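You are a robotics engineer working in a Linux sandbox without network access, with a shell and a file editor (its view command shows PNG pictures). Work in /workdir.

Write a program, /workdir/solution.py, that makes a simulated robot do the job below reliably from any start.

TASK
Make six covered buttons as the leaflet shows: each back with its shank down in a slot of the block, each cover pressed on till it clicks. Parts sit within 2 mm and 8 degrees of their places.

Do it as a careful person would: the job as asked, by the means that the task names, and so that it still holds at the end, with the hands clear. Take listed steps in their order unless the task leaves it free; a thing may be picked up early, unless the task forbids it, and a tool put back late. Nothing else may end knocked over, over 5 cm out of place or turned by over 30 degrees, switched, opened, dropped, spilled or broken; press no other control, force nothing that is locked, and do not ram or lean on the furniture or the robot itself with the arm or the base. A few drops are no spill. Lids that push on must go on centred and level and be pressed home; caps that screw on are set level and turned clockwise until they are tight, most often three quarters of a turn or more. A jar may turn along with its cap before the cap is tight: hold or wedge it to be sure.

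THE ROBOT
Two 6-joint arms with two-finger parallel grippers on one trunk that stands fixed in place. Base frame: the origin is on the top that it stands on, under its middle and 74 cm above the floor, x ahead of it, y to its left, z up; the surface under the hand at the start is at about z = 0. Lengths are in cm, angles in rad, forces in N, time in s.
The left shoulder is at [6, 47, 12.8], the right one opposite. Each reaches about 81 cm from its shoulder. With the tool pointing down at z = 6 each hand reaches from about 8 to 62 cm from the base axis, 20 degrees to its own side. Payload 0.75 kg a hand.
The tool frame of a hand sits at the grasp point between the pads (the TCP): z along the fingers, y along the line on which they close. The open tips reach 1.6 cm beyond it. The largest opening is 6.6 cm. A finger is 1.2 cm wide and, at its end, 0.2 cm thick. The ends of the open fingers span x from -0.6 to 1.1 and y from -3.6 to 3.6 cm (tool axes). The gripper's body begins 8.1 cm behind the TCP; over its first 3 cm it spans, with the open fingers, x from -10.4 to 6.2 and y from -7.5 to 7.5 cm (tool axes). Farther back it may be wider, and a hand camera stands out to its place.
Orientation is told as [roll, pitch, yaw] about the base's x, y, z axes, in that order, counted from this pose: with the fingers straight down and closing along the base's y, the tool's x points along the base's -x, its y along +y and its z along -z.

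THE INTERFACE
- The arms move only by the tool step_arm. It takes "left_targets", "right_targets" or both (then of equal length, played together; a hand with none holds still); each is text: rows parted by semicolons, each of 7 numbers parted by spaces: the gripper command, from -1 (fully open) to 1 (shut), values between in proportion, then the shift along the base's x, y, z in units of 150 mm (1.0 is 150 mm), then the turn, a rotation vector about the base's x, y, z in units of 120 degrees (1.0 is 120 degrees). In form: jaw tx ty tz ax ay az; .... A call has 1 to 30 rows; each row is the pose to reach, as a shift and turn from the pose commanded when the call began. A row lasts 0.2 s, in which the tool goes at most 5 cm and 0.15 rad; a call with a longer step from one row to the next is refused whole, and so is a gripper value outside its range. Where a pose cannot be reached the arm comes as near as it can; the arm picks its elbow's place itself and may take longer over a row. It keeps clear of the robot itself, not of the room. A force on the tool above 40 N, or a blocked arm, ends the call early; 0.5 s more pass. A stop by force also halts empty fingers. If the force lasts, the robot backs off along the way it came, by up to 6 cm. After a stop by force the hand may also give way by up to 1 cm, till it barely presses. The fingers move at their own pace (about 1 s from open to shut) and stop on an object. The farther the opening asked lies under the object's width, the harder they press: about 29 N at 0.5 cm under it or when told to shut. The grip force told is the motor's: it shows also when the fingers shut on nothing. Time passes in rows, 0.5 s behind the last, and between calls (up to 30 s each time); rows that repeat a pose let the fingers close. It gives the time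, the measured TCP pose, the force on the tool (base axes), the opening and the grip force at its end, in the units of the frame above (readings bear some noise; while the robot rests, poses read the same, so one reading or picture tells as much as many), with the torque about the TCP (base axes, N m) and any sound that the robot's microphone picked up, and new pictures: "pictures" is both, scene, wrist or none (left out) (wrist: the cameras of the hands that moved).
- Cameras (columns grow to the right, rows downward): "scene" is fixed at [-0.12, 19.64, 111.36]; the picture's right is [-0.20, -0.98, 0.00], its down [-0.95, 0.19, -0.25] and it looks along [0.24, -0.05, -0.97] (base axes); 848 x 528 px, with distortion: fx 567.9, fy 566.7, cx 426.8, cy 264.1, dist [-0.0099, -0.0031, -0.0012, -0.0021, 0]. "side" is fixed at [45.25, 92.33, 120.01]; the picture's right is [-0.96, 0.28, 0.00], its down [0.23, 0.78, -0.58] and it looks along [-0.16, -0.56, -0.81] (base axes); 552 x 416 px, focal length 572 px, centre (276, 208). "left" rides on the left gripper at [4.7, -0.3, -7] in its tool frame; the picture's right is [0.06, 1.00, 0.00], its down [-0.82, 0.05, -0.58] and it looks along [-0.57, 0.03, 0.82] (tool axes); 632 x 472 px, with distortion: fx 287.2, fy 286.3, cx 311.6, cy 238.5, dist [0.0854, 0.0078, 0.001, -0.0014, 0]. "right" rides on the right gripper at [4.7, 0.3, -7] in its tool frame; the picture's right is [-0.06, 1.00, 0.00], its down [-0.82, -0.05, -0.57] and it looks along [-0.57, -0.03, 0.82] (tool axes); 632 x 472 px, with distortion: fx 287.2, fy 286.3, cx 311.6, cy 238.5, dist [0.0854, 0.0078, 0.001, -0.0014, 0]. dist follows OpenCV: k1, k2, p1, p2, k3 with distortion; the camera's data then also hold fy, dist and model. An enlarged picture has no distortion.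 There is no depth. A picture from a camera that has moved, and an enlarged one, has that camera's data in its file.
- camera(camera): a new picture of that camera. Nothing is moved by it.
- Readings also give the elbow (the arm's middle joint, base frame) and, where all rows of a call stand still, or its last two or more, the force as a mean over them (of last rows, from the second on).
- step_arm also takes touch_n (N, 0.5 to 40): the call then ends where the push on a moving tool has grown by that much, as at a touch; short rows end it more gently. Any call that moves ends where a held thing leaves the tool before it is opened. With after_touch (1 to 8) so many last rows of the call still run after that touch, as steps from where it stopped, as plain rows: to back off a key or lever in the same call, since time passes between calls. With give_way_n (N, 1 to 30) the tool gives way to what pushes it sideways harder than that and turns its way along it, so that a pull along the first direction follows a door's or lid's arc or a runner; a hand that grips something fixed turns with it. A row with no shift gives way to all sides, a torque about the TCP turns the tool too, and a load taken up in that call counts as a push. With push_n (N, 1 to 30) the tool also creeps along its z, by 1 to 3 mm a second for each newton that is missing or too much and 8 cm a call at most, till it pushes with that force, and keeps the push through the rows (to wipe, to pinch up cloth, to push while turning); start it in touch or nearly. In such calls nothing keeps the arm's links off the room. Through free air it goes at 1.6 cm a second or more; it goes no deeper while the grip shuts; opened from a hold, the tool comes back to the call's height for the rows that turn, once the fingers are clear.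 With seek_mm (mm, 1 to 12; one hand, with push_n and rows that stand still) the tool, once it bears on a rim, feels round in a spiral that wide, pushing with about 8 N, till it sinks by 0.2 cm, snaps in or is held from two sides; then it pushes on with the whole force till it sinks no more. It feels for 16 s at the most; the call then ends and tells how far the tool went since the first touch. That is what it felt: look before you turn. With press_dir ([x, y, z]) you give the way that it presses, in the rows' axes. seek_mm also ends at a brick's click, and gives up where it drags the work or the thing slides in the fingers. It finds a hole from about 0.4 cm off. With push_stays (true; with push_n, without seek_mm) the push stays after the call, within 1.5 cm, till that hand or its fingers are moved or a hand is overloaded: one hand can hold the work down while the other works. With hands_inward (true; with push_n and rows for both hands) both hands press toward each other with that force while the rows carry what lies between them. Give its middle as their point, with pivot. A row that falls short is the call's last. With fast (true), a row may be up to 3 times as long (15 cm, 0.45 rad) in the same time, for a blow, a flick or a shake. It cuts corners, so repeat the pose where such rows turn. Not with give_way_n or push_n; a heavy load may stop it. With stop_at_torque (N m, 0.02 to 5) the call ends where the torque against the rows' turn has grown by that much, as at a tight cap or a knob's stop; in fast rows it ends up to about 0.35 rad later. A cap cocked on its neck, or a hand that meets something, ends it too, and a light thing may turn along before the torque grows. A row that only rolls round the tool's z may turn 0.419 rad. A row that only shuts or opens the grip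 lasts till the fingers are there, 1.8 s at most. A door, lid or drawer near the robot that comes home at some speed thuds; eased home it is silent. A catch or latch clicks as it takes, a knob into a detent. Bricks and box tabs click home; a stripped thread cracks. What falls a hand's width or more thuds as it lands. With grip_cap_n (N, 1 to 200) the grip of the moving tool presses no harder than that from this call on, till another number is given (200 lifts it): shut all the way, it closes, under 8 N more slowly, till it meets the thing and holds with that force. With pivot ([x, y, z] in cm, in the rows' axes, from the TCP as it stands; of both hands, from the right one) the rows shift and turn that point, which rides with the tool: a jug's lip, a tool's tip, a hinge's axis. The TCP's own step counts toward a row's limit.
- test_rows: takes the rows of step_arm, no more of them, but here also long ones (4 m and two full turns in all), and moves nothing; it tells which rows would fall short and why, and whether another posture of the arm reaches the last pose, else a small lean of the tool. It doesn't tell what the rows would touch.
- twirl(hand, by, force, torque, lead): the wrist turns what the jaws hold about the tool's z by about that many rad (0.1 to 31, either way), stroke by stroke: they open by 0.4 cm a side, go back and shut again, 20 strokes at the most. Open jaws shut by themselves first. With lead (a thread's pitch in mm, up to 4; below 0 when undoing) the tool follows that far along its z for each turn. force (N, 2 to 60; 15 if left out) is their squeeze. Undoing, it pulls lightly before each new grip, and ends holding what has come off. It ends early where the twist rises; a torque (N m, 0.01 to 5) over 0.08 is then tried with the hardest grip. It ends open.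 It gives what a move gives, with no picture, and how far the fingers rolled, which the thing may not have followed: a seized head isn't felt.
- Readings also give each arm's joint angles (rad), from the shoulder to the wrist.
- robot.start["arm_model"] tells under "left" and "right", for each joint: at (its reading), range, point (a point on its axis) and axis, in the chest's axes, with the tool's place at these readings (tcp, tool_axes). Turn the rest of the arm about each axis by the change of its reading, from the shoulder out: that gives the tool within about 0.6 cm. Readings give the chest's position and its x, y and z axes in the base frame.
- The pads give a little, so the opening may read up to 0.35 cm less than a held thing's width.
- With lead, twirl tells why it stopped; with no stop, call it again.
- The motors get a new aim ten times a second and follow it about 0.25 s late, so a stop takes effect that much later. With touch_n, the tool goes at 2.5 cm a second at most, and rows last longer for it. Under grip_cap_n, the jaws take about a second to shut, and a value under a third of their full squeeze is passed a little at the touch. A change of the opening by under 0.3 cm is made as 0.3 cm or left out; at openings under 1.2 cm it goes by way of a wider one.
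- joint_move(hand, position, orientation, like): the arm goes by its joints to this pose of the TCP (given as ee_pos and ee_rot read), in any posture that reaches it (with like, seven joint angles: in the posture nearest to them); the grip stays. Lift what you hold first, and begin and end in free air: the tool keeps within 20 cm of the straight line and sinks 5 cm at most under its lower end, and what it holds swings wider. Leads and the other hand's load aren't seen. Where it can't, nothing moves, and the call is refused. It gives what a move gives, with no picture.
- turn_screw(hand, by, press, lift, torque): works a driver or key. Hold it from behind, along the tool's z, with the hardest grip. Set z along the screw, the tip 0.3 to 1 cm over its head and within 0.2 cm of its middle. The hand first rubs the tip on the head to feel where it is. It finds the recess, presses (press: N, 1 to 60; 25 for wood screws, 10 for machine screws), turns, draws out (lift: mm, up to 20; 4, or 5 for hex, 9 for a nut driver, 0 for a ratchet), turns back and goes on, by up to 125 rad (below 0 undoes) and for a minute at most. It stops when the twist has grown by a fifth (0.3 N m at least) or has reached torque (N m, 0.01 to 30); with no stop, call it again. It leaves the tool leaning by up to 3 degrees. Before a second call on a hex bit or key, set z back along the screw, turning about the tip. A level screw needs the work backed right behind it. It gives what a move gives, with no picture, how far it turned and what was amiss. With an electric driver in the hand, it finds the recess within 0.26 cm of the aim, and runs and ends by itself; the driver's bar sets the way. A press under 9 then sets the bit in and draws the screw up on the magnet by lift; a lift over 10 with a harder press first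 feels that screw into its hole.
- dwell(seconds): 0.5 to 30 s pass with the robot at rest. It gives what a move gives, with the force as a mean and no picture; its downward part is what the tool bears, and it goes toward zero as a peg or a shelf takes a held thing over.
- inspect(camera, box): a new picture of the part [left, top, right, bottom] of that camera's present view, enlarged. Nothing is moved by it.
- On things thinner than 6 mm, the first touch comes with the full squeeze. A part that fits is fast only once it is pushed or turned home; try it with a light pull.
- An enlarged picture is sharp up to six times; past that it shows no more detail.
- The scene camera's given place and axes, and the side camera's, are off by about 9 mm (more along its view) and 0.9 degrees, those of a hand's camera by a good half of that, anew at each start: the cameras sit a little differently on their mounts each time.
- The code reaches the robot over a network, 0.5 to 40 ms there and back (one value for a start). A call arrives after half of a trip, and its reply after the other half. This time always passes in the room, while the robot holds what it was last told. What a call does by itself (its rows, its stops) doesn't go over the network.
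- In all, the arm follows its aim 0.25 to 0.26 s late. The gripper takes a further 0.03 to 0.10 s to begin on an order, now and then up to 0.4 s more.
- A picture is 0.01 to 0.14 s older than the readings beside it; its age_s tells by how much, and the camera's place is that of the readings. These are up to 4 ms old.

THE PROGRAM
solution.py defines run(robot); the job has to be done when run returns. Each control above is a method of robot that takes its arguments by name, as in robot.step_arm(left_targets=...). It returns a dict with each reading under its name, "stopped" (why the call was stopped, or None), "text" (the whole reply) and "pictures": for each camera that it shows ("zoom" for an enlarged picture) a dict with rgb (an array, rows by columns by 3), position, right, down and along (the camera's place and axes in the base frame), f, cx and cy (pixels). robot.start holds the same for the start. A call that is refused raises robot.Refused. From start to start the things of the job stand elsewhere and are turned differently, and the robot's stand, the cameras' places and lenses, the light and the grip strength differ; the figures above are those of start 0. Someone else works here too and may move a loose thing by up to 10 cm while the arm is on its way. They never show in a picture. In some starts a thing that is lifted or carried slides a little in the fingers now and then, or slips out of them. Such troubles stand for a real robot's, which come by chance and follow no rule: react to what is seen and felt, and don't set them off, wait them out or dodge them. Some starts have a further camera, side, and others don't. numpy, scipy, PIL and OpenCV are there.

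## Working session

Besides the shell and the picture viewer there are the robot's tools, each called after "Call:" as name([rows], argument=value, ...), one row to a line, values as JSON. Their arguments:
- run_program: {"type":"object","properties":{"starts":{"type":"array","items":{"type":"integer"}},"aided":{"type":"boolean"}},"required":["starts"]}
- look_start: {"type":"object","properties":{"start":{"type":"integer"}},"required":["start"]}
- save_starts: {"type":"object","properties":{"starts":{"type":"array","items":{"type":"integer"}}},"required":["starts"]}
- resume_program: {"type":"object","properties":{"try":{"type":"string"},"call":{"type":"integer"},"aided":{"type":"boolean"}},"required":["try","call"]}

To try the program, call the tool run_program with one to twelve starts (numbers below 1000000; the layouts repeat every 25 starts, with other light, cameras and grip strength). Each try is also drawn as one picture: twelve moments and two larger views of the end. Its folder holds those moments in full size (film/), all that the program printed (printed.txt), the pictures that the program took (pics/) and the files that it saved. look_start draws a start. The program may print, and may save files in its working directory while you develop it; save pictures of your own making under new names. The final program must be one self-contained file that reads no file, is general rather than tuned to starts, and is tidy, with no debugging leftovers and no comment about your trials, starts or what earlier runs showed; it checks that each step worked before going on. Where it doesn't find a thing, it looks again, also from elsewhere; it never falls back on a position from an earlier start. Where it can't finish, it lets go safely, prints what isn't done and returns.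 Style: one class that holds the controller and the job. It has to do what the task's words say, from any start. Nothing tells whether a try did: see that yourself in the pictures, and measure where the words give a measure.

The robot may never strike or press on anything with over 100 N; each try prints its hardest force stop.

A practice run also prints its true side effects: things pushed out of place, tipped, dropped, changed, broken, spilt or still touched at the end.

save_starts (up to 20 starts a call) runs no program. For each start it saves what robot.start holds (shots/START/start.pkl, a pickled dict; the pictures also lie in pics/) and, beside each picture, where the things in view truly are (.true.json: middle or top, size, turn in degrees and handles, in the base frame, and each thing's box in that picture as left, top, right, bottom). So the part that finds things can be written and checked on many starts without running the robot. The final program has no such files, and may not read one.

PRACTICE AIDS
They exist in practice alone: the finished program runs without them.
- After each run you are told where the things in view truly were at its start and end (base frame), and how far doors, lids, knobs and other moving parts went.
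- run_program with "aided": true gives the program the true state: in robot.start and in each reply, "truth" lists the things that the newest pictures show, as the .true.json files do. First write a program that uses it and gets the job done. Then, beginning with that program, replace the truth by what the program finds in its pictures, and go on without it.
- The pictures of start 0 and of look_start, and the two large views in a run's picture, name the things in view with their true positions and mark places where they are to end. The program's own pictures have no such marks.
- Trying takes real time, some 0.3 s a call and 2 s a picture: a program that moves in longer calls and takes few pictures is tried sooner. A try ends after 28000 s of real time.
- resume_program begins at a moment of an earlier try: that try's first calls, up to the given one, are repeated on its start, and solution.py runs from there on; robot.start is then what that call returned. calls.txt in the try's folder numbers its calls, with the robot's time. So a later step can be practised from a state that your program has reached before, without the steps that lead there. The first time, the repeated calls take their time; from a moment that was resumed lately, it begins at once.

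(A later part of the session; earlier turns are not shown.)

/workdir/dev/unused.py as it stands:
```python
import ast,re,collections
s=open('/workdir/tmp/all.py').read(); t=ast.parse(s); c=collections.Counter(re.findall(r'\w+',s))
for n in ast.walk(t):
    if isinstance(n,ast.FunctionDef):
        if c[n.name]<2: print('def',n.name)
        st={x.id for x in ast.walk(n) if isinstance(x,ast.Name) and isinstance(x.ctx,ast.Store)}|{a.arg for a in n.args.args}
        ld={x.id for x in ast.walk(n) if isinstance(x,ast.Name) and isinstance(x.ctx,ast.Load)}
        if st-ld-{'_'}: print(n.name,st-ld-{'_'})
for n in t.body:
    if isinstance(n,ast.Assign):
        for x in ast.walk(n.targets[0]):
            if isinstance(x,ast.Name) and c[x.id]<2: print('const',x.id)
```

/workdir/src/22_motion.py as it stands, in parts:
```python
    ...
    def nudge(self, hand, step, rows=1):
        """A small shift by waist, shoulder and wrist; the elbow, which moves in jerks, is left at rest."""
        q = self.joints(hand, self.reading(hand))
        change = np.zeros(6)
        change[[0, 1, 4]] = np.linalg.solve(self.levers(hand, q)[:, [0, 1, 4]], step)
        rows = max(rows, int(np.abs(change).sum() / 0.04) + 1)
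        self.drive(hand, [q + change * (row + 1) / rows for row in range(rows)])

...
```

```bash
cd /workdir && cat > dev/drift2.py <<'EOF'
import glob,re,sys,numpy as np
f=lambda s:np.array(re.findall(r'\[([^\]]*)\]t',s)[-1].split(),float)
for d in sorted(sum((glob.glob(f'/workdir/runs/{p}') for p in sys.argv[1:]),[])):
    L=open(d+'/log.txt').read().split('\n')
    for i,b in enumerate(L):
        if re.search(r'set_gap\(\w+, 0\)',b) and 'nudge(' in L[i-1]:
            j=i-1
            while 'nudge' in L[j]: j-=1
            if 'refit' not in L[j]: continue
            if (f(b)-f(L[i-1]))[2]>.22 or i-j>5:
                top=f(L[j]); hz=re.search(r'held \w+ \w+\[([^\]]*)\]',' '.join(L[i:i+5]))
                print(d[23:],'L' if 'left' in b else 'R',top[:2].round(),'c' if 'cover' in L[j] else 'b',' '.join(f"{float(re.search(r', .([^]]*)',l).group(1).split()[2]):+.2f}>{(f(l)-top)[2]:.2f}" for l in L[j+1:i]),'shut',round((f(b)-top)[2],2),'held',hz and hz.group(1))
EOF
python dev/drift2.py '027*'
```

```text
164202 L [30. -7.] c -0.01>0.41 shut 0.83 held 0.15 0.01 0.38
164202 L [17. -7.] c -0.12>0.28 +0.00>0.23 +0.18>0.68 -0.18>0.61 -0.12>0.32 shut 0.54 held 0.29 0.02 0.32
175303 L [40. -3.] c +0.00>0.26 +0.25>1.25 -0.30>0.62 -0.04>0.58 -0.01>0.35 +0.18>0.65 shut 0.67 held 0.29 0.01 0.63
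175303 L [20. -7.] c -0.19>0.46 shut 0.77 held 0.28 0.01 0.47
186408 L [20. -7.] c -0.16>0.43 +0.00>0.42 +0.00>0.36 shut 0.66 held 0.2  0.02 0.39
197510 R [ 49. -13.] c -0.19>0.23 +0.19>0.46 +0.00>0.47 -0.00>0.66 -0.15>0.53 shut 0.5 held None
197510 L [12. -5.] c -0.19>0.24 +0.00>0.20 +0.20>0.28 +0.00>0.45 +0.00>0.74 -0.23>0.22 shut 0.33 held 0.27 0.02 0.2 
197510 L [20. -7.] c +0.00>0.20 +0.21>0.73 -0.22>0.51 -0.04>0.18 +0.22>0.68 -0.18>0.54 shut 0.99 held 0.25 0.01 0.45
208611 L [20.  6.] b -0.09>0.76 +0.00>0.66 +0.00>0.63 +0.00>0.57 +0.00>0.55 +0.19>0.82 shut 0.82 held 0.43 0.   0.82
208611 L [19. -7.] c -0.11>0.30 +0.00>0.18 +0.22>0.56 -0.08>0.39 +0.00>0.39 shut 0.71 held 0.35 0.   0.57
208611 L [20. -7.] c -0.28>0.43 shut 0.76 held 0.22 0.   0.41
219714 L [33. 29.] b -0.07>0.83 -0.03>0.81 -0.02>0.81 -0.02>0.81 -0.02>0.82 shut 0.83 held  0.36 -0.    0.86
220815 L [58. 43.] b -0.29>0.88 -0.07>0.61 +0.00>0.43 +0.29>0.78 +0.00>0.97 -0.14>0.75 shut 0.77 held 0.23 0.03 0.8 
220815 R [ 54. -20.] c -0.18>0.46 -0.00>0.24 +0.00>0.22 +0.19>0.28 +0.00>0.44 +0.00>0.58 shut 0.58 held None
220815 R [ 30. -23.] c -0.01>0.38 +0.00>0.34 +0.00>0.34 +0.00>0.34 +0.00>0.34 +0.00>0.34 shut 0.35 held None
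231920 L [15. -7.] c -0.11>0.19 +0.21>0.36 shut 0.6 held  0.33 -0.    0.53
231920 L [33.  5.] c -0.02>0.44 +0.00>0.44 +0.00>0.37 +0.00>0.36 +0.00>0.22 +0.19>0.56 shut 0.6 held  0.32 -0.    0.54
888716 L [ 9. -6.] c -0.25>0.53 shut 0.78 held 0.25 0.03 0.56
888716 L [13. -9.] c -0.24>0.59 -0.11>0.36 +0.00>0.36 shut 0.6 held 0.34 0.03 0.36
888716 L [15. -7.] c +0.00>0.30 +0.00>0.21 +0.19>0.67 -0.17>0.54 -0.07>0.22 +0.19>0.47 shut 0.51 held 0.33 0.04 0.45
97609 L [20.  1.] c -0.20>0.21 +0.20>0.31 +0.00>0.38 +0.00>0.38 +0.00>0.50 shut 0.59 held 0.33 0.03 0.5 
97609 L [20. -7.] c -0.12>0.20 +0.20>0.43 shut 0.81 held 0.49 0.04 0.61
```

```bash
cd /workdir && rm -rf tmp/src_v5 && cp -r src tmp/src_v5; cat dev/flipper.py dev/inject.py
```

```text
def tell(self,p):
    c=[t for t in self.robot.last if t['name'].endswith('n back')]
    if not c: return '-'
    t=min(c,key=lambda t:norm(t['centre']-p)); return f"{t['name'][:5]}{np.round(t['centre']-p,1)}T{t['tilt']}"
def mid(self,place):
    self.look('left'); print(self.arms['left'].held.kind[:9],tell(self,place[:3,3]),f"z {carry(self.where('left'),PADS)[2]:.1f}",self.state['left_contact_force'],self.state['left_grip_force'],end=' ')
ButtonMaker.mid=mid
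def flip(self,part):
    self.pick('left',part,[0.6]); k=self.arms['left'].held.kind
    place=self.tip()
    self.travel('left',self.outlook('left',place[:3,3],8)[1],FREE_HEIGHT)
    seen=self.glance('left',place[:3,3],8)
    print('->',tell(self,place[:3,3]),[p.kind for p in seen])
    return min((p for p in seen if upright(p.kind)==upright(k)),key=lambda p:apart(p.pose,place),default=None)
def make_buttons(self):
    self.attempt(self.survey); part=None
    for i in range(12):
        kind=['large back','small back'][i//6]
        if part is None or upright(part.kind)!=kind: part=min((p for p in self.loose if upright(p.kind)==kind),key=lambda p:self.plan_grasp('left',p,[0.6])[0]+5*self.ground(p.pose[:3,3]),default=None)
        if part is None: continue
        try: part=flip(self,part)
        except Setback as e:
            print(e); part=None; self.attempt(self.let_go); self.attempt(self.survey)
ButtonMaker.make_buttons=make_buttons

import random
RNG=random.Random(int(1e6*time.time())%99991); INJ=dict(on=None,n=0,P=0.2,MAX=4)
_travel=ButtonMaker.travel
def travel(self,hand,goal,height):
    arm=self.arms[hand]
    if arm.held and INJ['n']<INJ['MAX'] and RNG.random()<INJ['P']:
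        INJ['on']=(hand,1-2*(2*RADIUS[arm.held.kind]+.6)/OPEN); INJ['n']+=1; LOG.append(f'{self.robot.n} INJECT {hand} {arm.held.kind}')
    try: return _travel(self,hand,goal,height)
    finally: INJ['on']=None
ButtonMaker.travel=travel
def step_arm(s,**k):
    if INJ['on']:
        hand,jaw=INJ['on']; INJ['on']=None; rows=k[hand+'_targets'].split(';'); i=RNG.randrange(0,max(1,len(rows)-6))
        for j in range(i,min(i+3,len(rows)-1)): rows[j]=' '.join([f'{jaw:.3f}']+rows[j].split()[1:])
        k[hand+'_targets']=';'.join(rows); LOG.append(f'{s.n} INJECT row {i} of {len(rows)}')
    return Spy.__getattr__(s,'step_arm')(**k)
Spy.step_arm=step_arm
```

```bash
cd /workdir && cat src/*.py dev/wrap.py dev/inject.py > solution.py
```

```text
(no output)
```

Call:
run_program(starts=[300,302,303,306,308,311,313,316,317,320], aided=true)

```text
start 300: the program ran to its end; ended at 1118 s after 651 calls; force stops 0; side effects: none; picture: runs/028_start300/film.png
truly, at the start (base frame, cm): large button back middle [16.4, 22.9, 0.8], turned 77.0 degrees; large button back middle [38.1, 40.9, 1.6], turned -3.0 degrees; large button back middle [28.4, 49.9, 1.6], turned -157.0 degrees; small button back middle [38.5, 48.1, 1.6], turned -3.0 degrees; small button back middle [22.7, 25.3, 0.8], turned 64.0 degrees; small button back middle [15.5, 28.5, 0.8], turned -88.0 degrees; blue button cover middle [48.1, -21.7, 0.7], turned 123.0 degrees; yellow button cover middle [20.0, 4.8, 0.7], turned -148.0 degrees; red button cover middle [31.1, -6.2, 1.5], turned 78.0 degrees; green button cover middle [29.4, -17.1, 1.5], turned -94.0 degrees; pink button cover middle [38.0, -10.6, 1.5], turned -94.0 degrees; orange button cover middle [15.5, -8.3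, 0.7], turned -144.0 degrees; cover board middle [34.0, -10.2, 0.4], turned -94.0 degrees; button block middle [33.7, 14.0, 1.0], turned -90.0 degrees; back board middle [34.2, 41.1, 0.8], turned -93.0 degrees; button leaflet middle [57.4, 15.1, 13.3], turned -89.0 degrees
truly, at the end (base frame, cm): large button back middle [36.8, 7.2, 2.0], turned 90.0 degrees; large button back middle [36.8, 14.0, 2.0], turned 90.0 degrees; large button back middle [36.8, 20.8, 2.0], turned -90.0 degrees; small button back middle [30.2, 20.9, 2.0], turned -90.0 degrees; small button back middle [30.2, 7.2, 2.0], turned 90.0 degrees; small button back middle [30.2, 14.0, 2.0], turned -92.0 degrees; blue button cover middle [36.8, 20.8, 2.8], turned -132.0 degrees; yellow button cover middle [36.8, 14.0, 2.8], turned -122.0 degrees; red button cover middle [36.8, 7.2, 2.8], turned 97.0 degrees; green button cover middle [30.2, 20.9, 2.8], turned -35.0 degrees; pink button cover middle [30.2, 14.0, 2.8], turned -77.0 degrees; orange button cover middle [30.2, 7.2, 2.8], turned -131.0 degrees; orange neckerchief middle [36.4, -47.4, 2.0], its own corners [[34.7, -60.5, 0.1], [40.9, -47.5, 0.1], [42.8, -33.0, 0.1], [24.0, -45.4, 0.1]], 24% lying open; back board middle [33.0, 41.8, 0.8], turned -103.0 degrees; yellow t-shirt middle [32.5, 78.0, 2.2], its own corners (two of the hem, then the upper outer ends) [[37.5, 80.3, 0.3], [32.1, 77.4, 0.2], [29.3, 84.2, 0.1], [36.9, 66.5, 0.1]], the middle of its top edge [28.0, 74.5, 0.2], 22% lying open; button block middle [33.7, 14.0, 1.0], turned -90.0 degrees
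Setback: the small back does not sit well in the fingers.
Setback: the small back does not sit well in the fingers.
Setback: the red cover does not sit well in the fingers.
Setback: the orange cover does not sit well in the fingers.
Setback: the pink cover is not where it was seen.
All six buttons are made.
1163 s real, 151 pictures

start 302: the program ran to its end; ended at 2273 s after 1023 calls; force stops 0; side effects: none; picture: runs/028_start302/film.png
truly, at the start (base frame, cm): large button back middle [13.5, 4.4, 0.8], turned -90.0 degrees; large button back middle [32.7, 34.0, 1.6], turned 0.0 degrees; large button back middle [45.0, 46.4, 0.8], turned 114.0 degrees; small button back middle [32.7, 41.2, 1.6], turned 0.0 degrees; small button back middle [17.9, 13.9, 0.8], turned 166.0 degrees; small button back middle [21.3, 34.0, 1.6], turned 6.0 degrees; blue button cover middle [38.6, -17.0, 1.1], turned 26.0 degrees; yellow button cover middle [28.9, -7.9, 1.5], turned -153.0 degrees; red button cover middle [8.9, -2.0, 0.7], turned 90.0 degrees; green button cover middle [24.7, -23.2, 1.5], turned -90.0 degrees; pink button cover middle [32.7, -16.0, 1.5], turned -90.0 degrees; orange button cover middle [14.6, -17.0, 0.7], turned -68.0 degrees; button block middle [28.7, 9.0, 1.0], turned -90.0 degrees; cover board middle [28.7, -16.0, 0.4], turned -90.0 degrees; button leaflet middle [50.4, 9.6, 13.3], turned -95.0 degrees; back board middle [28.7, 34.0, 0.8], turned -90.0 degrees
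truly, at the end (base frame, cm): large button back middle [31.8, 2.1, 2.0], turned -90.0 degrees; large button back middle [31.8, 9.0, 2.0], turned 90.0 degrees; large button back middle [31.8, 15.8, 2.0], turned 90.0 degrees; small button back middle [25.2, 15.8, 2.0], turned 90.0 degrees; small button back middle [25.2, 2.2, 2.0], turned -90.0 degrees; small button back middle [25.2, 9.0, 2.0], turned -90.0 degrees; blue button cover middle [31.8, 15.8, 2.8], turned -11.0 degrees; yellow button cover middle [31.8, 9.0, 2.8], turned -138.0 degrees; red button cover middle [31.8, 2.1, 2.8], turned 59.0 degrees; green button cover middle [25.2, 15.8, 2.8], turned -46.0 degrees; pink button cover middle [24.3, -44.3, -1.1], turned -115.0 degrees; orange button cover middle [25.2, 2.2, 2.8], turned -51.0 degrees; orange neckerchief middle [31.5, -52.4, 2.0], its own corners [[29.7, -65.5, 0.1], [35.9, -52.5, 0.1], [37.8, -38.0, 0.1], [19.0, -50.3, 0.1]], 23% lying open; back board middle [28.8, 34.0, 0.8], turned -90.0 degrees; yellow t-shirt middle [27.5, 73.0, 2.2], its own corners (two of the hem, then the upper outer ends) [[32.5, 75.3, 0.3], [27.1, 72.4, 0.2], [24.3, 79.2, 0.1], [31.9, 61.5, 0.1]], the middle of its top edge [23.0, 69.5, 0.2], 22% lying open; cover board middle [28.7, -16.0, 0.4], turned -90.0 degrees
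Setback: the blue cover has slipped.
Setback: the pink cover does not sit well in the fingers.
Setback: the pink cover does not sit well in the fingers.
Setback: no pink cover is to be seen.
Setback: no pink cover is to be seen.
Setback: no pink cover is to be seen.
Setback: no pink cover is to be seen.
Setback: no pink cover is to be seen.
Setback: no pink cover is to be seen.
Not done: pink cover (slot 5)
2196 s real, 351 pictures

start 303: the program ran to its end; ended at 1075 s after 601 calls; force stops 0; side effects: none; picture: runs/028_start303/film.png
truly, at the start (base frame, cm): large button back middle [56.6, 41.7, 0.8], turned 140.0 degrees; large button back middle [37.7, 39.0, 1.6], turned 0.0 degrees; large button back middle [16.0, 7.2, 0.8], turned -46.0 degrees; small button back middle [37.7, 46.2, 1.6], turned 0.0 degrees; small button back middle [32.8, 30.0, 1.5], turned 62.0 degrees; small button back middle [46.9, 61.2, 0.8], turned -85.0 degrees; blue button cover middle [58.7, -13.9, 0.7], turned -154.0 degrees; yellow button cover middle [20.2, 17.4, 0.7], turned 130.0 degrees; red button cover middle [17.9, -24.8, 0.7], turned 63.0 degrees; green button cover middle [29.8, -19.6, 1.5], turned -89.0 degrees; pink button cover middle [37.6, -12.2, 1.5], turned -89.0 degrees; orange button cover middle [40.1, -3.3, 1.5], turned -50.0 degrees; cover board middle [33.6, -12.3, 0.4], turned -89.0 degrees; button block middle [33.7, 14.0, 1.0], turned -90.0 degrees; back board middle [33.7, 39.0, 0.8], turned -90.0 degrees; button leaflet middle [57.5, 12.7, 13.3], turned -84.0 degrees
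truly, at the end (base frame, cm): large button back middle [36.8, 20.8, 2.0], turned 90.0 degrees; large button back middle [36.8, 14.0, 2.0], turned 90.0 degrees; large button back middle [36.8, 7.2, 2.0], turned 90.0 degrees; small button back middle [30.2, 14.0, 2.0], turned 90.0 degrees; small button back middle [30.2, 7.2, 2.0], turned 90.0 degrees; small button back middle [30.2, 20.8, 2.0], turned 91.0 degrees; blue button cover middle [36.8, 20.8, 2.8], turned 70.0 degrees; yellow button cover middle [36.8, 14.0, 2.8], turned 146.0 degrees; red button cover middle [36.8, 7.2, 2.8], turned 78.0 degrees; green button cover middle [30.2, 20.8, 2.8], turned -56.0 degrees; pink button cover middle [30.2, 14.0, 2.8], turned -49.0 degrees; orange button cover middle [30.2, 7.2, 2.8], turned -50.0 degrees; orange neckerchief middle [36.4, -47.4, 2.0], its own corners [[34.7, -60.5, 0.1], [40.9, -47.5, 0.1], [42.8, -33.0, 0.1], [24.0, -45.4, 0.1]], 24% lying open; back board middle [33.7, 39.0, 0.8], turned -90.0 degrees; yellow t-shirt middle [32.5, 78.0, 2.2], its own corners (two of the hem, then the upper outer ends) [[37.5, 80.3, 0.3], [32.1, 77.4, 0.2], [29.3, 84.2, 0.1], [36.9, 66.5, 0.1]], the middle of its top edge [28.0, 74.5, 0.2], 22% lying open; button block middle [33.7, 14.0, 1.0], turned -90.0 degrees
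Setback: the small back does not sit well in the fingers.
Setback: the small back does not sit well in the fingers.
Setback: the red cover is not where it was seen.
Setback: the yellow cover does not sit well in the fingers.
Setback: the blue cover has slipped.
All six buttons are made.
1128 s real, 149 pictures

start 306: the program ran to its end; ended at 2256 s after 998 calls; force stops 0; side effects: none; picture: runs/028_start306/film.png
truly, at the start (base frame, cm): large button back middle [21.1, 39.7, 1.6], turned 67.0 degrees; large button back middle [32.7, 39.0, 1.6], turned 0.0 degrees; large button back middle [37.1, 54.9, 0.8], turned 145.0 degrees; small button back middle [32.7, 46.2, 1.6], turned 0.0 degrees; small button back middle [14.9, 35.1, 0.8], turned -69.0 degrees; small button back middle [43.3, 42.0, 0.8], turned -141.0 degrees; blue button cover middle [20.7, -26.5, 0.7], turned 173.0 degrees; yellow button cover middle [31.9, -1.3, 1.5], turned -167.0 degrees; red button cover middle [12.5, -4.6, 0.7], turned -155.0 degrees; green button cover middle [24.7, -18.2, 1.5], turned -90.0 degrees; pink button cover middle [32.7, -11.0, 1.5], turned -90.0 degrees; orange button cover middle [51.7, -20.1, 0.7], turned 17.0 degrees; cover board middle [28.7, -11.0, 0.4], turned -90.0 degrees; button block middle [28.7, 14.0, 1.0], turned -90.0 degrees; button leaflet middle [49.7, 15.2, 13.3], turned -87.0 degrees; back board middle [28.7, 39.0, 0.8], turned -90.0 degrees
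truly, at the end (base frame, cm): large button back middle [31.8, 14.1, 2.0], turned 90.0 degrees; large button back middle [31.8, 7.2, 2.0], turned 90.0 degrees; large button back middle [31.8, 20.8, 2.0], turned 90.0 degrees; small button back middle [25.2, 20.8, 2.0], turned 90.0 degrees; small button back middle [25.2, 7.2, 2.0], turned -90.0 degrees; small button back middle [25.2, 14.1, 2.0], turned 90.0 degrees; blue button cover middle [31.8, 20.8, 2.8], turned -147.0 degrees; yellow button cover middle [31.8, 14.1, 2.8], turned -150.0 degrees; red button cover middle [26.2, -0.9, 1.5], turned 174.0 degrees; green button cover middle [25.2, 20.8, 2.8], turned -45.0 degrees; pink button cover middle [25.2, 14.1, 2.8], turned -44.0 degrees; orange button cover middle [25.2, 7.2, 2.8], turned 78.0 degrees; orange neckerchief middle [31.4, -47.3, 2.0], its own corners [[29.8, -60.5, 0.1], [35.9, -47.4, 0.1], [37.8, -33.0, 0.1], [19.0, -45.4, 0.1]], 24% lying open; back board middle [28.7, 39.0, 0.8], turned -90.0 degrees; yellow t-shirt middle [27.5, 78.0, 2.2], its own corners (two of the hem, then the upper outer ends) [[32.5, 80.4, 0.3], [27.1, 77.4, 0.2], [24.2, 84.2, 0.1], [31.9, 66.5, 0.1]], the middle of its top edge [23.0, 74.5, 0.2], 22% lying open; button block middle [28.7, 14.0, 1.0], turned -90.0 degrees
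Setback: the red cover does not sit well in the fingers.
Setback: the red cover does not sit well in the fingers.
Setback: no red cover is to be seen.
Setback: no red cover is to be seen.
Setback: no red cover is to be seen.
Setback: no red cover is to be seen.
Setback: no red cover is to be seen.
Setback: no red cover is to be seen.
Setback: the blue cover does not sit well in the fingers.
Not done: red cover (slot 3)
2109 s real, 351 pictures

start 308: the program ran to its end; ended at 1137 s after 625 calls; force stops 0; side effects: none; picture: runs/028_start308/film.png
truly, at the start (base frame, cm): large button back middle [17.9, 21.5, 0.8], turned 152.0 degrees; large button back middle [37.3, 41.1, 1.6], turned -6.0 degrees; large button back middle [25.6, 33.7, 1.6], turned 27.0 degrees; small button back middle [38.0, 48.3, 1.6], turned -6.0 degrees; small button back middle [52.0, 43.2, 0.8], turned 14.0 degrees; small button back middle [39.2, 32.2, 1.5], turned 101.0 degrees; blue button cover middle [47.0, -13.2, 0.7], turned -6.0 degrees; yellow button cover middle [21.4, -7.1, 0.7], turned -24.0 degrees; red button cover middle [20.6, 10.6, 0.7], turned 4.0 degrees; green button cover middle [29.7, -18.2, 1.5], turned -90.0 degrees; pink button cover middle [37.7, -11.0, 1.5], turned -90.0 degrees; orange button cover middle [49.8, -22.2, 0.7], turned 46.0 degrees; cover board middle [33.7, -11.0, 0.4], turned -90.0 degrees; button block middle [33.7, 14.0, 1.0], turned -90.0 degrees; back board middle [33.3, 41.5, 0.8], turned -96.0 degrees; button leaflet middle [54.5, 14.5, 13.3], turned -90.0 degrees
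truly, at the end (base frame, cm): large button back middle [36.8, 7.2, 2.0], turned 90.0 degrees; large button back middle [36.8, 20.8, 2.0], turned 90.0 degrees; large button back middle [36.8, 14.0, 2.0], turned -90.0 degrees; small button back middle [30.2, 14.0, 2.0], turned -90.0 degrees; small button back middle [30.2, 20.8, 2.0], turned 90.0 degrees; small button back middle [30.2, 7.3, 2.0], turned -90.0 degrees; blue button cover middle [36.8, 20.8, 2.8], turned 172.0 degrees; yellow button cover middle [36.8, 14.0, 2.8], turned -35.0 degrees; red button cover middle [36.8, 7.2, 2.8], turned 35.0 degrees; green button cover middle [30.2, 20.8, 2.8], turned -31.0 degrees; pink button cover middle [30.2, 14.0, 2.8], turned -57.0 degrees; orange button cover middle [30.2, 7.3, 2.8], turned 89.0 degrees; orange neckerchief middle [36.4, -47.3, 2.0], its own corners [[34.8, -60.5, 0.1], [40.9, -47.4, 0.1], [42.8, -33.0, 0.1], [24.0, -45.4, 0.1]], 24% lying open; back board middle [33.3, 41.5, 0.8], turned -96.0 degrees; yellow t-shirt middle [32.5, 78.0, 2.2], its own corners (two of the hem, then the upper outer ends) [[37.5, 80.4, 0.3], [32.1, 77.4, 0.2], [29.2, 84.2, 0.1], [36.9, 66.5, 0.1]], the middle of its top edge [28.0, 74.5, 0.2], 22% lying open; button block middle [33.7, 14.0, 1.0], turned -90.0 degrees
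Setback: the large back does not sit well in the fingers.
Setback: the small back does not sit well in the fingers.
Setback: the small back does not sit well in the fingers.
Setback: the pink cover does not sit well in the fingers.
All six buttons are made.
1173 s real, 144 pictures

start 311: the program ran to its end; ended at 1302 s after 691 calls; force stops 0; side effects: none; picture: runs/028_start311/film.png
truly, at the start (base frame, cm): large button back middle [49.3, 53.0, 0.8], turned -54.0 degrees; large button back middle [37.7, 39.0, 1.6], turned 0.0 degrees; large button back middle [26.9, 29.5, 1.6], turned -33.0 degrees; small button back middle [37.7, 46.2, 1.6], turned 0.0 degrees; small button back middle [19.8, 6.1, 0.8], turned 90.0 degrees; small button back middle [56.3, 49.4, 0.8], turned 148.0 degrees; blue button cover middle [53.9, -25.4, 0.7], turned -114.0 degrees; yellow button cover middle [15.5, -5.7, 0.7], turned -143.0 degrees; red button cover middle [20.0, -17.5, 0.7], turned 14.0 degrees; green button cover middle [29.7, -18.2, 1.5], turned -90.0 degrees; pink button cover middle [37.7, -11.0, 1.5], turned -90.0 degrees; orange button cover middle [59.0, -18.4, 0.7], turned -87.0 degrees; cover board middle [33.7, -11.0, 0.4], turned -90.0 degrees; button block middle [33.7, 14.0, 1.0], turned -90.0 degrees; button leaflet middle [57.3, 11.8, 13.3], turned -78.0 degrees; back board middle [33.7, 39.0, 0.8], turned -90.0 degrees
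truly, at the end (base frame, cm): large button back middle [36.8, 20.8, 2.0], turned -90.0 degrees; large button back middle [36.8, 14.0, 2.0], turned 89.0 degrees; large button back middle [36.8, 7.2, 2.0], turned 90.0 degrees; small button back middle [30.2, 14.0, 2.0], turned 90.0 degrees; small button back middle [30.2, 7.2, 2.0], turned 90.0 degrees; small button back middle [30.2, 20.8, 2.0], turned 90.0 degrees; blue button cover middle [36.8, 20.8, 2.8], turned -54.0 degrees; yellow button cover middle [36.8, 14.0, 2.8], turned -121.0 degrees; red button cover middle [36.8, 7.2, 2.8], turned 43.0 degrees; green button cover middle [30.2, 20.8, 2.8], turned -31.0 degrees; pink button cover middle [30.2, 14.0, 2.8], turned -45.0 degrees; orange button cover middle [30.2, 7.2, 2.8], turned 108.0 degrees; orange neckerchief middle [36.4, -47.3, 2.0], its own corners [[34.8, -60.5, 0.1], [40.9, -47.4, 0.1], [42.8, -33.0, 0.1], [24.0, -45.4, 0.1]], 24% lying open; back board middle [33.7, 39.0, 0.8], turned -90.0 degrees; yellow t-shirt middle [32.5, 78.0, 2.2], its own corners (two of the hem, then the upper outer ends) [[37.5, 80.4, 0.3], [32.1, 77.4, 0.2], [29.2, 84.2, 0.1], [36.9, 66.5, 0.1]], the middle of its top edge [28.0, 74.5, 0.2], 22% lying open; button block middle [33.7, 14.0, 1.0], turned -90.0 degrees
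Setback: the large back does not sit well in the fingers.
Setback: the upturned large back is not where it was seen.
Setback: the yellow cover does not sit well in the fingers.
Setback: the yellow cover does not sit well in the fingers.
Setback: the orange cover has slipped.
Setback: the fingers do not get down beside the pink cover.
All six buttons are made.
1310 s real, 179 pictures

start 313: the program ran to its end; ended at 968 s after 529 calls; force stops 0; side effects: none; picture: runs/028_start313/film.png
truly, at the start (base frame, cm): large button back middle [43.5, 38.7, 0.8], turned -49.0 degrees; large button back middle [32.7, 34.0, 1.6], turned 0.0 degrees; large button back middle [13.3, 18.6, 0.8], turned 164.0 degrees; small button back middle [32.7, 41.2, 1.6], turned 0.0 degrees; small button back middle [14.6, 26.0, 0.8], turned 30.0 degrees; small button back middle [24.9, 43.8, 1.5], turned -152.0 degrees; blue button cover middle [54.3, -23.8, 0.7], turned -29.0 degrees; yellow button cover middle [19.5, -8.2, 1.2], turned -170.0 degrees; red button cover middle [11.7, -11.8, 0.7], turned 63.0 degrees; green button cover middle [24.7, -23.2, 1.5], turned -90.0 degrees; pink button cover middle [32.7, -16.0, 1.5], turned -90.0 degrees; orange button cover middle [35.1, -6.9, 1.5], turned 125.0 degrees; cover board middle [28.7, -16.0, 0.4], turned -90.0 degrees; button block middle [28.7, 9.0, 1.0], turned -90.0 degrees; button leaflet middle [50.6, 7.9, 13.3], turned -91.0 degrees; back board middle [28.7, 34.0, 0.8], turned -90.0 degrees
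truly, at the end (base frame, cm): large button back middle [31.8, 15.9, 2.0], turned -90.0 degrees; large button back middle [31.8, 9.1, 2.0], turned 90.0 degrees; large button back middle [31.8, 2.3, 2.0], turned -90.0 degrees; small button back middle [25.2, 9.1, 2.0], turned 90.0 degrees; small button back middle [25.2, 2.3, 2.0], turned 90.0 degrees; small button back middle [25.2, 15.9, 2.0], turned -90.0 degrees; blue button cover middle [31.8, 15.9, 2.8], turned -57.0 degrees; yellow button cover middle [31.8, 9.1, 2.8], turned 122.0 degrees; red button cover middle [31.8, 2.3, 2.8], turned 93.0 degrees; green button cover middle [25.2, 15.9, 2.8], turned -45.0 degrees; pink button cover middle [25.2, 9.1, 2.8], turned -45.0 degrees; orange button cover middle [25.2, 2.3, 2.8], turned -86.0 degrees; orange neckerchief middle [31.4, -52.3, 2.0], its own corners [[29.8, -65.5, 0.1], [35.9, -52.4, 0.1], [37.8, -38.0, 0.1], [19.0, -50.4, 0.1]], 24% lying open; back board middle [28.7, 34.0, 0.8], turned -90.0 degrees; yellow t-shirt middle [27.5, 73.0, 2.2], its own corners (two of the hem, then the upper outer ends) [[32.5, 75.4, 0.3], [27.1, 72.4, 0.2], [24.2, 79.2, 0.1], [31.9, 61.5, 0.1]], the middle of its top edge [23.0, 69.5, 0.2], 22% lying open; cover board middle [28.7, -16.0, 0.4], turned -90.0 degrees
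Setback: the small back does not sit well in the fingers.
Setback: the yellow cover does not sit well in the fingers.
Setback: the yellow cover does not sit well in the fingers.
All six buttons are made.
990 s real, 128 pictures

start 316: the program ran to its end; ended at 1065 s after 578 calls; force stops 0; side effects: none; picture: runs/028_start316/film.png
truly, at the start (base frame, cm): large button back middle [50.7, 48.5, 0.8], turned 112.0 degrees; large button back middle [32.7, 34.0, 1.6], turned 0.0 degrees; large button back middle [28.6, 57.4, 0.8], turned 42.0 degrees; small button back middle [32.7, 41.2, 1.6], turned 0.0 degrees; small button back middle [20.8, 36.6, 1.6], turned 125.0 degrees; small button back middle [48.3, 42.3, 0.8], turned 63.0 degrees; blue button cover middle [16.3, -26.3, 0.7], turned -10.0 degrees; yellow button cover middle [11.0, 0.5, 0.7], turned -13.0 degrees; red button cover middle [14.6, -7.1, 0.7], turned -137.0 degrees; green button cover middle [24.7, -23.2, 1.5], turned -90.0 degrees; pink button cover middle [32.7, -16.0, 1.5], turned -90.0 degrees; orange button cover middle [52.6, -21.5, 0.7], turned -8.0 degrees; button leaflet middle [51.9, 9.3, 13.3], turned -94.0 degrees; button block middle [28.7, 9.0, 1.0], turned -90.0 degrees; cover board middle [28.7, -16.0, 0.4], turned -90.0 degrees; back board middle [28.7, 34.0, 0.8], turned -90.0 degrees
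truly, at the end (base frame, cm): large button back middle [31.8, 9.0, 2.0], turned 90.0 degrees; large button back middle [31.8, 2.2, 2.0], turned 90.0 degrees; large button back middle [31.8, 15.8, 2.0], turned 90.0 degrees; small button back middle [25.2, 9.0, 2.0], turned 90.0 degrees; small button back middle [25.2, 2.2, 2.0], turned 90.0 degrees; small button back middle [25.2, 15.8, 2.0], turned 90.0 degrees; blue button cover middle [31.8, 15.8, 2.8], turned 43.0 degrees; yellow button cover middle [31.8, 9.0, 2.8], turned -45.0 degrees; red button cover middle [31.8, 2.2, 2.8], turned -121.0 degrees; green button cover middle [25.2, 15.8, 2.8], turned -46.0 degrees; pink button cover middle [25.2, 9.0, 2.8], turned -45.0 degrees; orange button cover middle [25.2, 2.2, 2.8], turned 133.0 degrees; orange neckerchief middle [31.4, -52.4, 2.0], its own corners [[29.7, -65.5, 0.1], [35.9, -52.5, 0.1], [37.8, -38.0, 0.1], [19.0, -50.4, 0.1]], 24% lying open; back board middle [28.7, 34.0, 0.8], turned -90.0 degrees; yellow t-shirt middle [27.5, 73.0, 2.2], its own corners (two of the hem, then the upper outer ends) [[32.5, 75.3, 0.3], [27.1, 72.4, 0.2], [24.3, 79.2, 0.1], [31.9, 61.5, 0.1]], the middle of its top edge [23.0, 69.5, 0.2], 22% lying open; cover board middle [28.7, -16.0, 0.4], turned -90.0 degrees
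Setback: the blue cover has slipped.
Setback: the blue cover does not sit well in the fingers.
Setback: the orange cover has slipped.
Setback: the orange cover has slipped.
All six buttons are made.
1122 s real, 137 pictures

start 317: the program ran to its end; ended at 925 s after 549 calls; force stops 0; side effects: none; picture: runs/028_start317/film.png
truly, at the start (base frame, cm): large button back middle [46.4, 53.0, 0.8], turned 135.0 degrees; large button back middle [32.7, 34.0, 1.6], turned 0.0 degrees; large button back middle [23.4, 32.2, 1.6], turned -155.0 degrees; small button back middle [32.7, 41.2, 1.6], turned 0.0 degrees; small button back middle [43.2, 41.3, 0.8], turned -37.0 degrees; small button back middle [36.4, 26.7, 1.6], turned 85.0 degrees; blue button cover middle [15.0, -17.8, 0.7], turned -123.0 degrees; yellow button cover middle [34.7, -6.5, 1.5], turned 45.0 degrees; red button cover middle [12.6, -25.4, 0.7], turned -61.0 degrees; green button cover middle [25.1, -22.2, 1.5], turned -91.0 degrees; pink button cover middle [33.3, -15.2, 1.5], turned -91.0 degrees; orange button cover middle [15.6, 12.6, 0.7], turned -161.0 degrees; orange neckerchief middle [31.4, -52.4, 2.0], its own corners [[29.7, -65.5, 0.1], [35.9, -52.5, 0.1], [37.8, -38.0, 0.1], [19.0, -50.4, 0.1]], 24% lying open; back board middle [28.7, 34.0, 0.8], turned -90.0 degrees; button block middle [28.7, 9.0, 1.0], turned -90.0 degrees; button leaflet middle [51.8, 8.4, 13.3], turned -88.0 degrees
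truly, at the end (base frame, cm): large button back middle [31.8, 15.8, 2.0], turned 90.0 degrees; large button back middle [31.8, 8.9, 2.0], turned 90.0 degrees; large button back middle [31.8, 2.2, 2.0], turned -90.0 degrees; small button back middle [25.2, 9.0, 2.0], turned 90.0 degrees; small button back middle [25.2, 15.8, 2.0], turned -90.0 degrees; small button back middle [25.2, 2.2, 2.0], turned 90.0 degrees; blue button cover middle [31.8, 15.8, 2.8], turned -78.0 degrees; yellow button cover middle [31.8, 8.9, 2.8], turned 44.0 degrees; red button cover middle [31.8, 2.2, 2.8], turned -35.0 degrees; green button cover middle [25.2, 15.8, 2.8], turned -45.0 degrees; pink button cover middle [25.2, 9.0, 2.8], turned -48.0 degrees; orange button cover middle [25.2, 2.2, 2.8], turned -145.0 degrees; orange neckerchief middle [31.4, -52.4, 2.0], its own corners [[29.7, -65.5, 0.1], [35.9, -52.5, 0.1], [37.8, -38.0, 0.1], [19.0, -50.4, 0.1]], 24% lying open; back board middle [28.2, 34.0, 0.8], turned -90.0 degrees; yellow t-shirt middle [27.5, 73.0, 2.2], its own corners (two of the hem, then the upper outer ends) [[32.5, 75.3, 0.3], [27.1, 72.4, 0.2], [24.3, 79.2, 0.1], [31.9, 61.5, 0.1]], the middle of its top edge [23.0, 69.5, 0.2], 22% lying open; cover board middle [29.3, -15.1, 0.4], turned -91.0 degrees
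Setback: the red cover is not where it was seen.
Setback: the pink cover does not sit well in the fingers.
All six buttons are made.
925 s real, 117 pictures

start 320: the program ran to its end; ended at 1012 s after 554 calls; force stops 0; side effects: none; picture: runs/028_start320/film.png
truly, at the start (base frame, cm): large button back middle [30.9, 55.1, 1.6], turned -135.0 degrees; large button back middle [38.5, 44.6, 1.6], turned -2.0 degrees; large button back middle [18.9, 14.0, 0.8], turned -129.0 degrees; small button back middle [38.7, 51.8, 1.6], turned -2.0 degrees; small button back middle [16.6, 36.7, 0.8], turned 21.0 degrees; small button back middle [21.1, 49.8, 0.8], turned 160.0 degrees; blue button cover middle [22.8, -5.2, 0.7], turned 20.0 degrees; yellow button cover middle [25.3, -22.1, 0.7], turned -133.0 degrees; red button cover middle [55.3, -18.2, 0.7], turned -9.0 degrees; green button cover middle [31.2, -12.3, 1.5], turned -89.0 degrees; pink button cover middle [39.1, -5.0, 1.5], turned -89.0 degrees; orange button cover middle [33.1, 4.8, 1.5], turned 11.0 degrees; orange neckerchief middle [36.4, -42.4, 2.0], its own corners [[34.7, -55.5, 0.1], [40.9, -42.5, 0.1], [42.8, -28.0, 0.1], [24.0, -40.4, 0.1]], 24% lying open; back board middle [34.5, 44.7, 0.8], turned -92.0 degrees; button block middle [33.7, 19.0, 1.0], turned -90.0 degrees; button leaflet middle [56.8, 18.9, 13.3], turned -87.0 degrees
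truly, at the end (base frame, cm): large button back middle [36.8, 25.8, 2.0], turned -90.0 degrees; large button back middle [36.8, 19.0, 2.0], turned 90.0 degrees; large button back middle [36.8, 12.2, 2.0], turned -90.0 degrees; small button back middle [30.2, 19.0, 2.0], turned -90.0 degrees; small button back middle [30.2, 12.2, 2.0], turned 90.0 degrees; small button back middle [30.2, 25.8, 2.0], turned 90.0 degrees; blue button cover middle [36.8, 25.8, 2.8], turned 67.0 degrees; yellow button cover middle [36.8, 19.0, 2.8], turned -74.0 degrees; red button cover middle [36.8, 12.2, 2.8], turned 56.0 degrees; green button cover middle [30.2, 25.8, 2.8], turned 1.0 degrees; pink button cover middle [30.2, 19.0, 2.8], turned -76.0 degrees; orange button cover middle [30.2, 12.2, 2.8], turned 12.0 degrees; back board middle [34.5, 44.7, 0.8], turned -92.0 degrees; orange neckerchief middle [36.4, -42.4, 2.0], its own corners [[34.7, -55.5, 0.1], [40.9, -42.5, 0.1], [42.8, -28.0, 0.1], [24.0, -40.4, 0.1]], 24% lying open; button block middle [33.7, 19.0, 1.0], turned -90.0 degrees; yellow t-shirt middle [32.5, 83.0, 2.2], its own corners (two of the hem, then the upper outer ends) [[37.5, 85.3, 0.3], [32.1, 82.4, 0.2], [29.3, 89.2, 0.1], [36.9, 71.5, 0.1]], the middle of its top edge [28.0, 79.5, 0.2], 22% lying open
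Setback: the small back does not sit well in the fingers.
Setback: the red cover has slipped.
Setback: the red cover does not sit well in the fingers.
Setback: the blue cover does not sit well in the fingers.
All six buttons are made.
1114 s real, 138 pictures
```

```bash
cd /workdir && ls && ls runs 2>/dev/null | tail -15; cat src/*.py > tmp/all.py; python dev/unused.py; awk 'length>120' tmp/all.py | wc -l; wc -l tmp/all.py; diff -rq src tmp/src_v5
```

```text
dev
mont.py
pic.py
pics
runs
shots
solution.py
src
start0
tmp
027_start220815
027_start231920
027_start844312
027_start888716
027_start97609
028_start300
028_start302
028_start303
028_start306
028_start308
028_start311
028_start313
028_start316
028_start317
028_start320
def run
def __init__
0
1398 tmp/all.py
```

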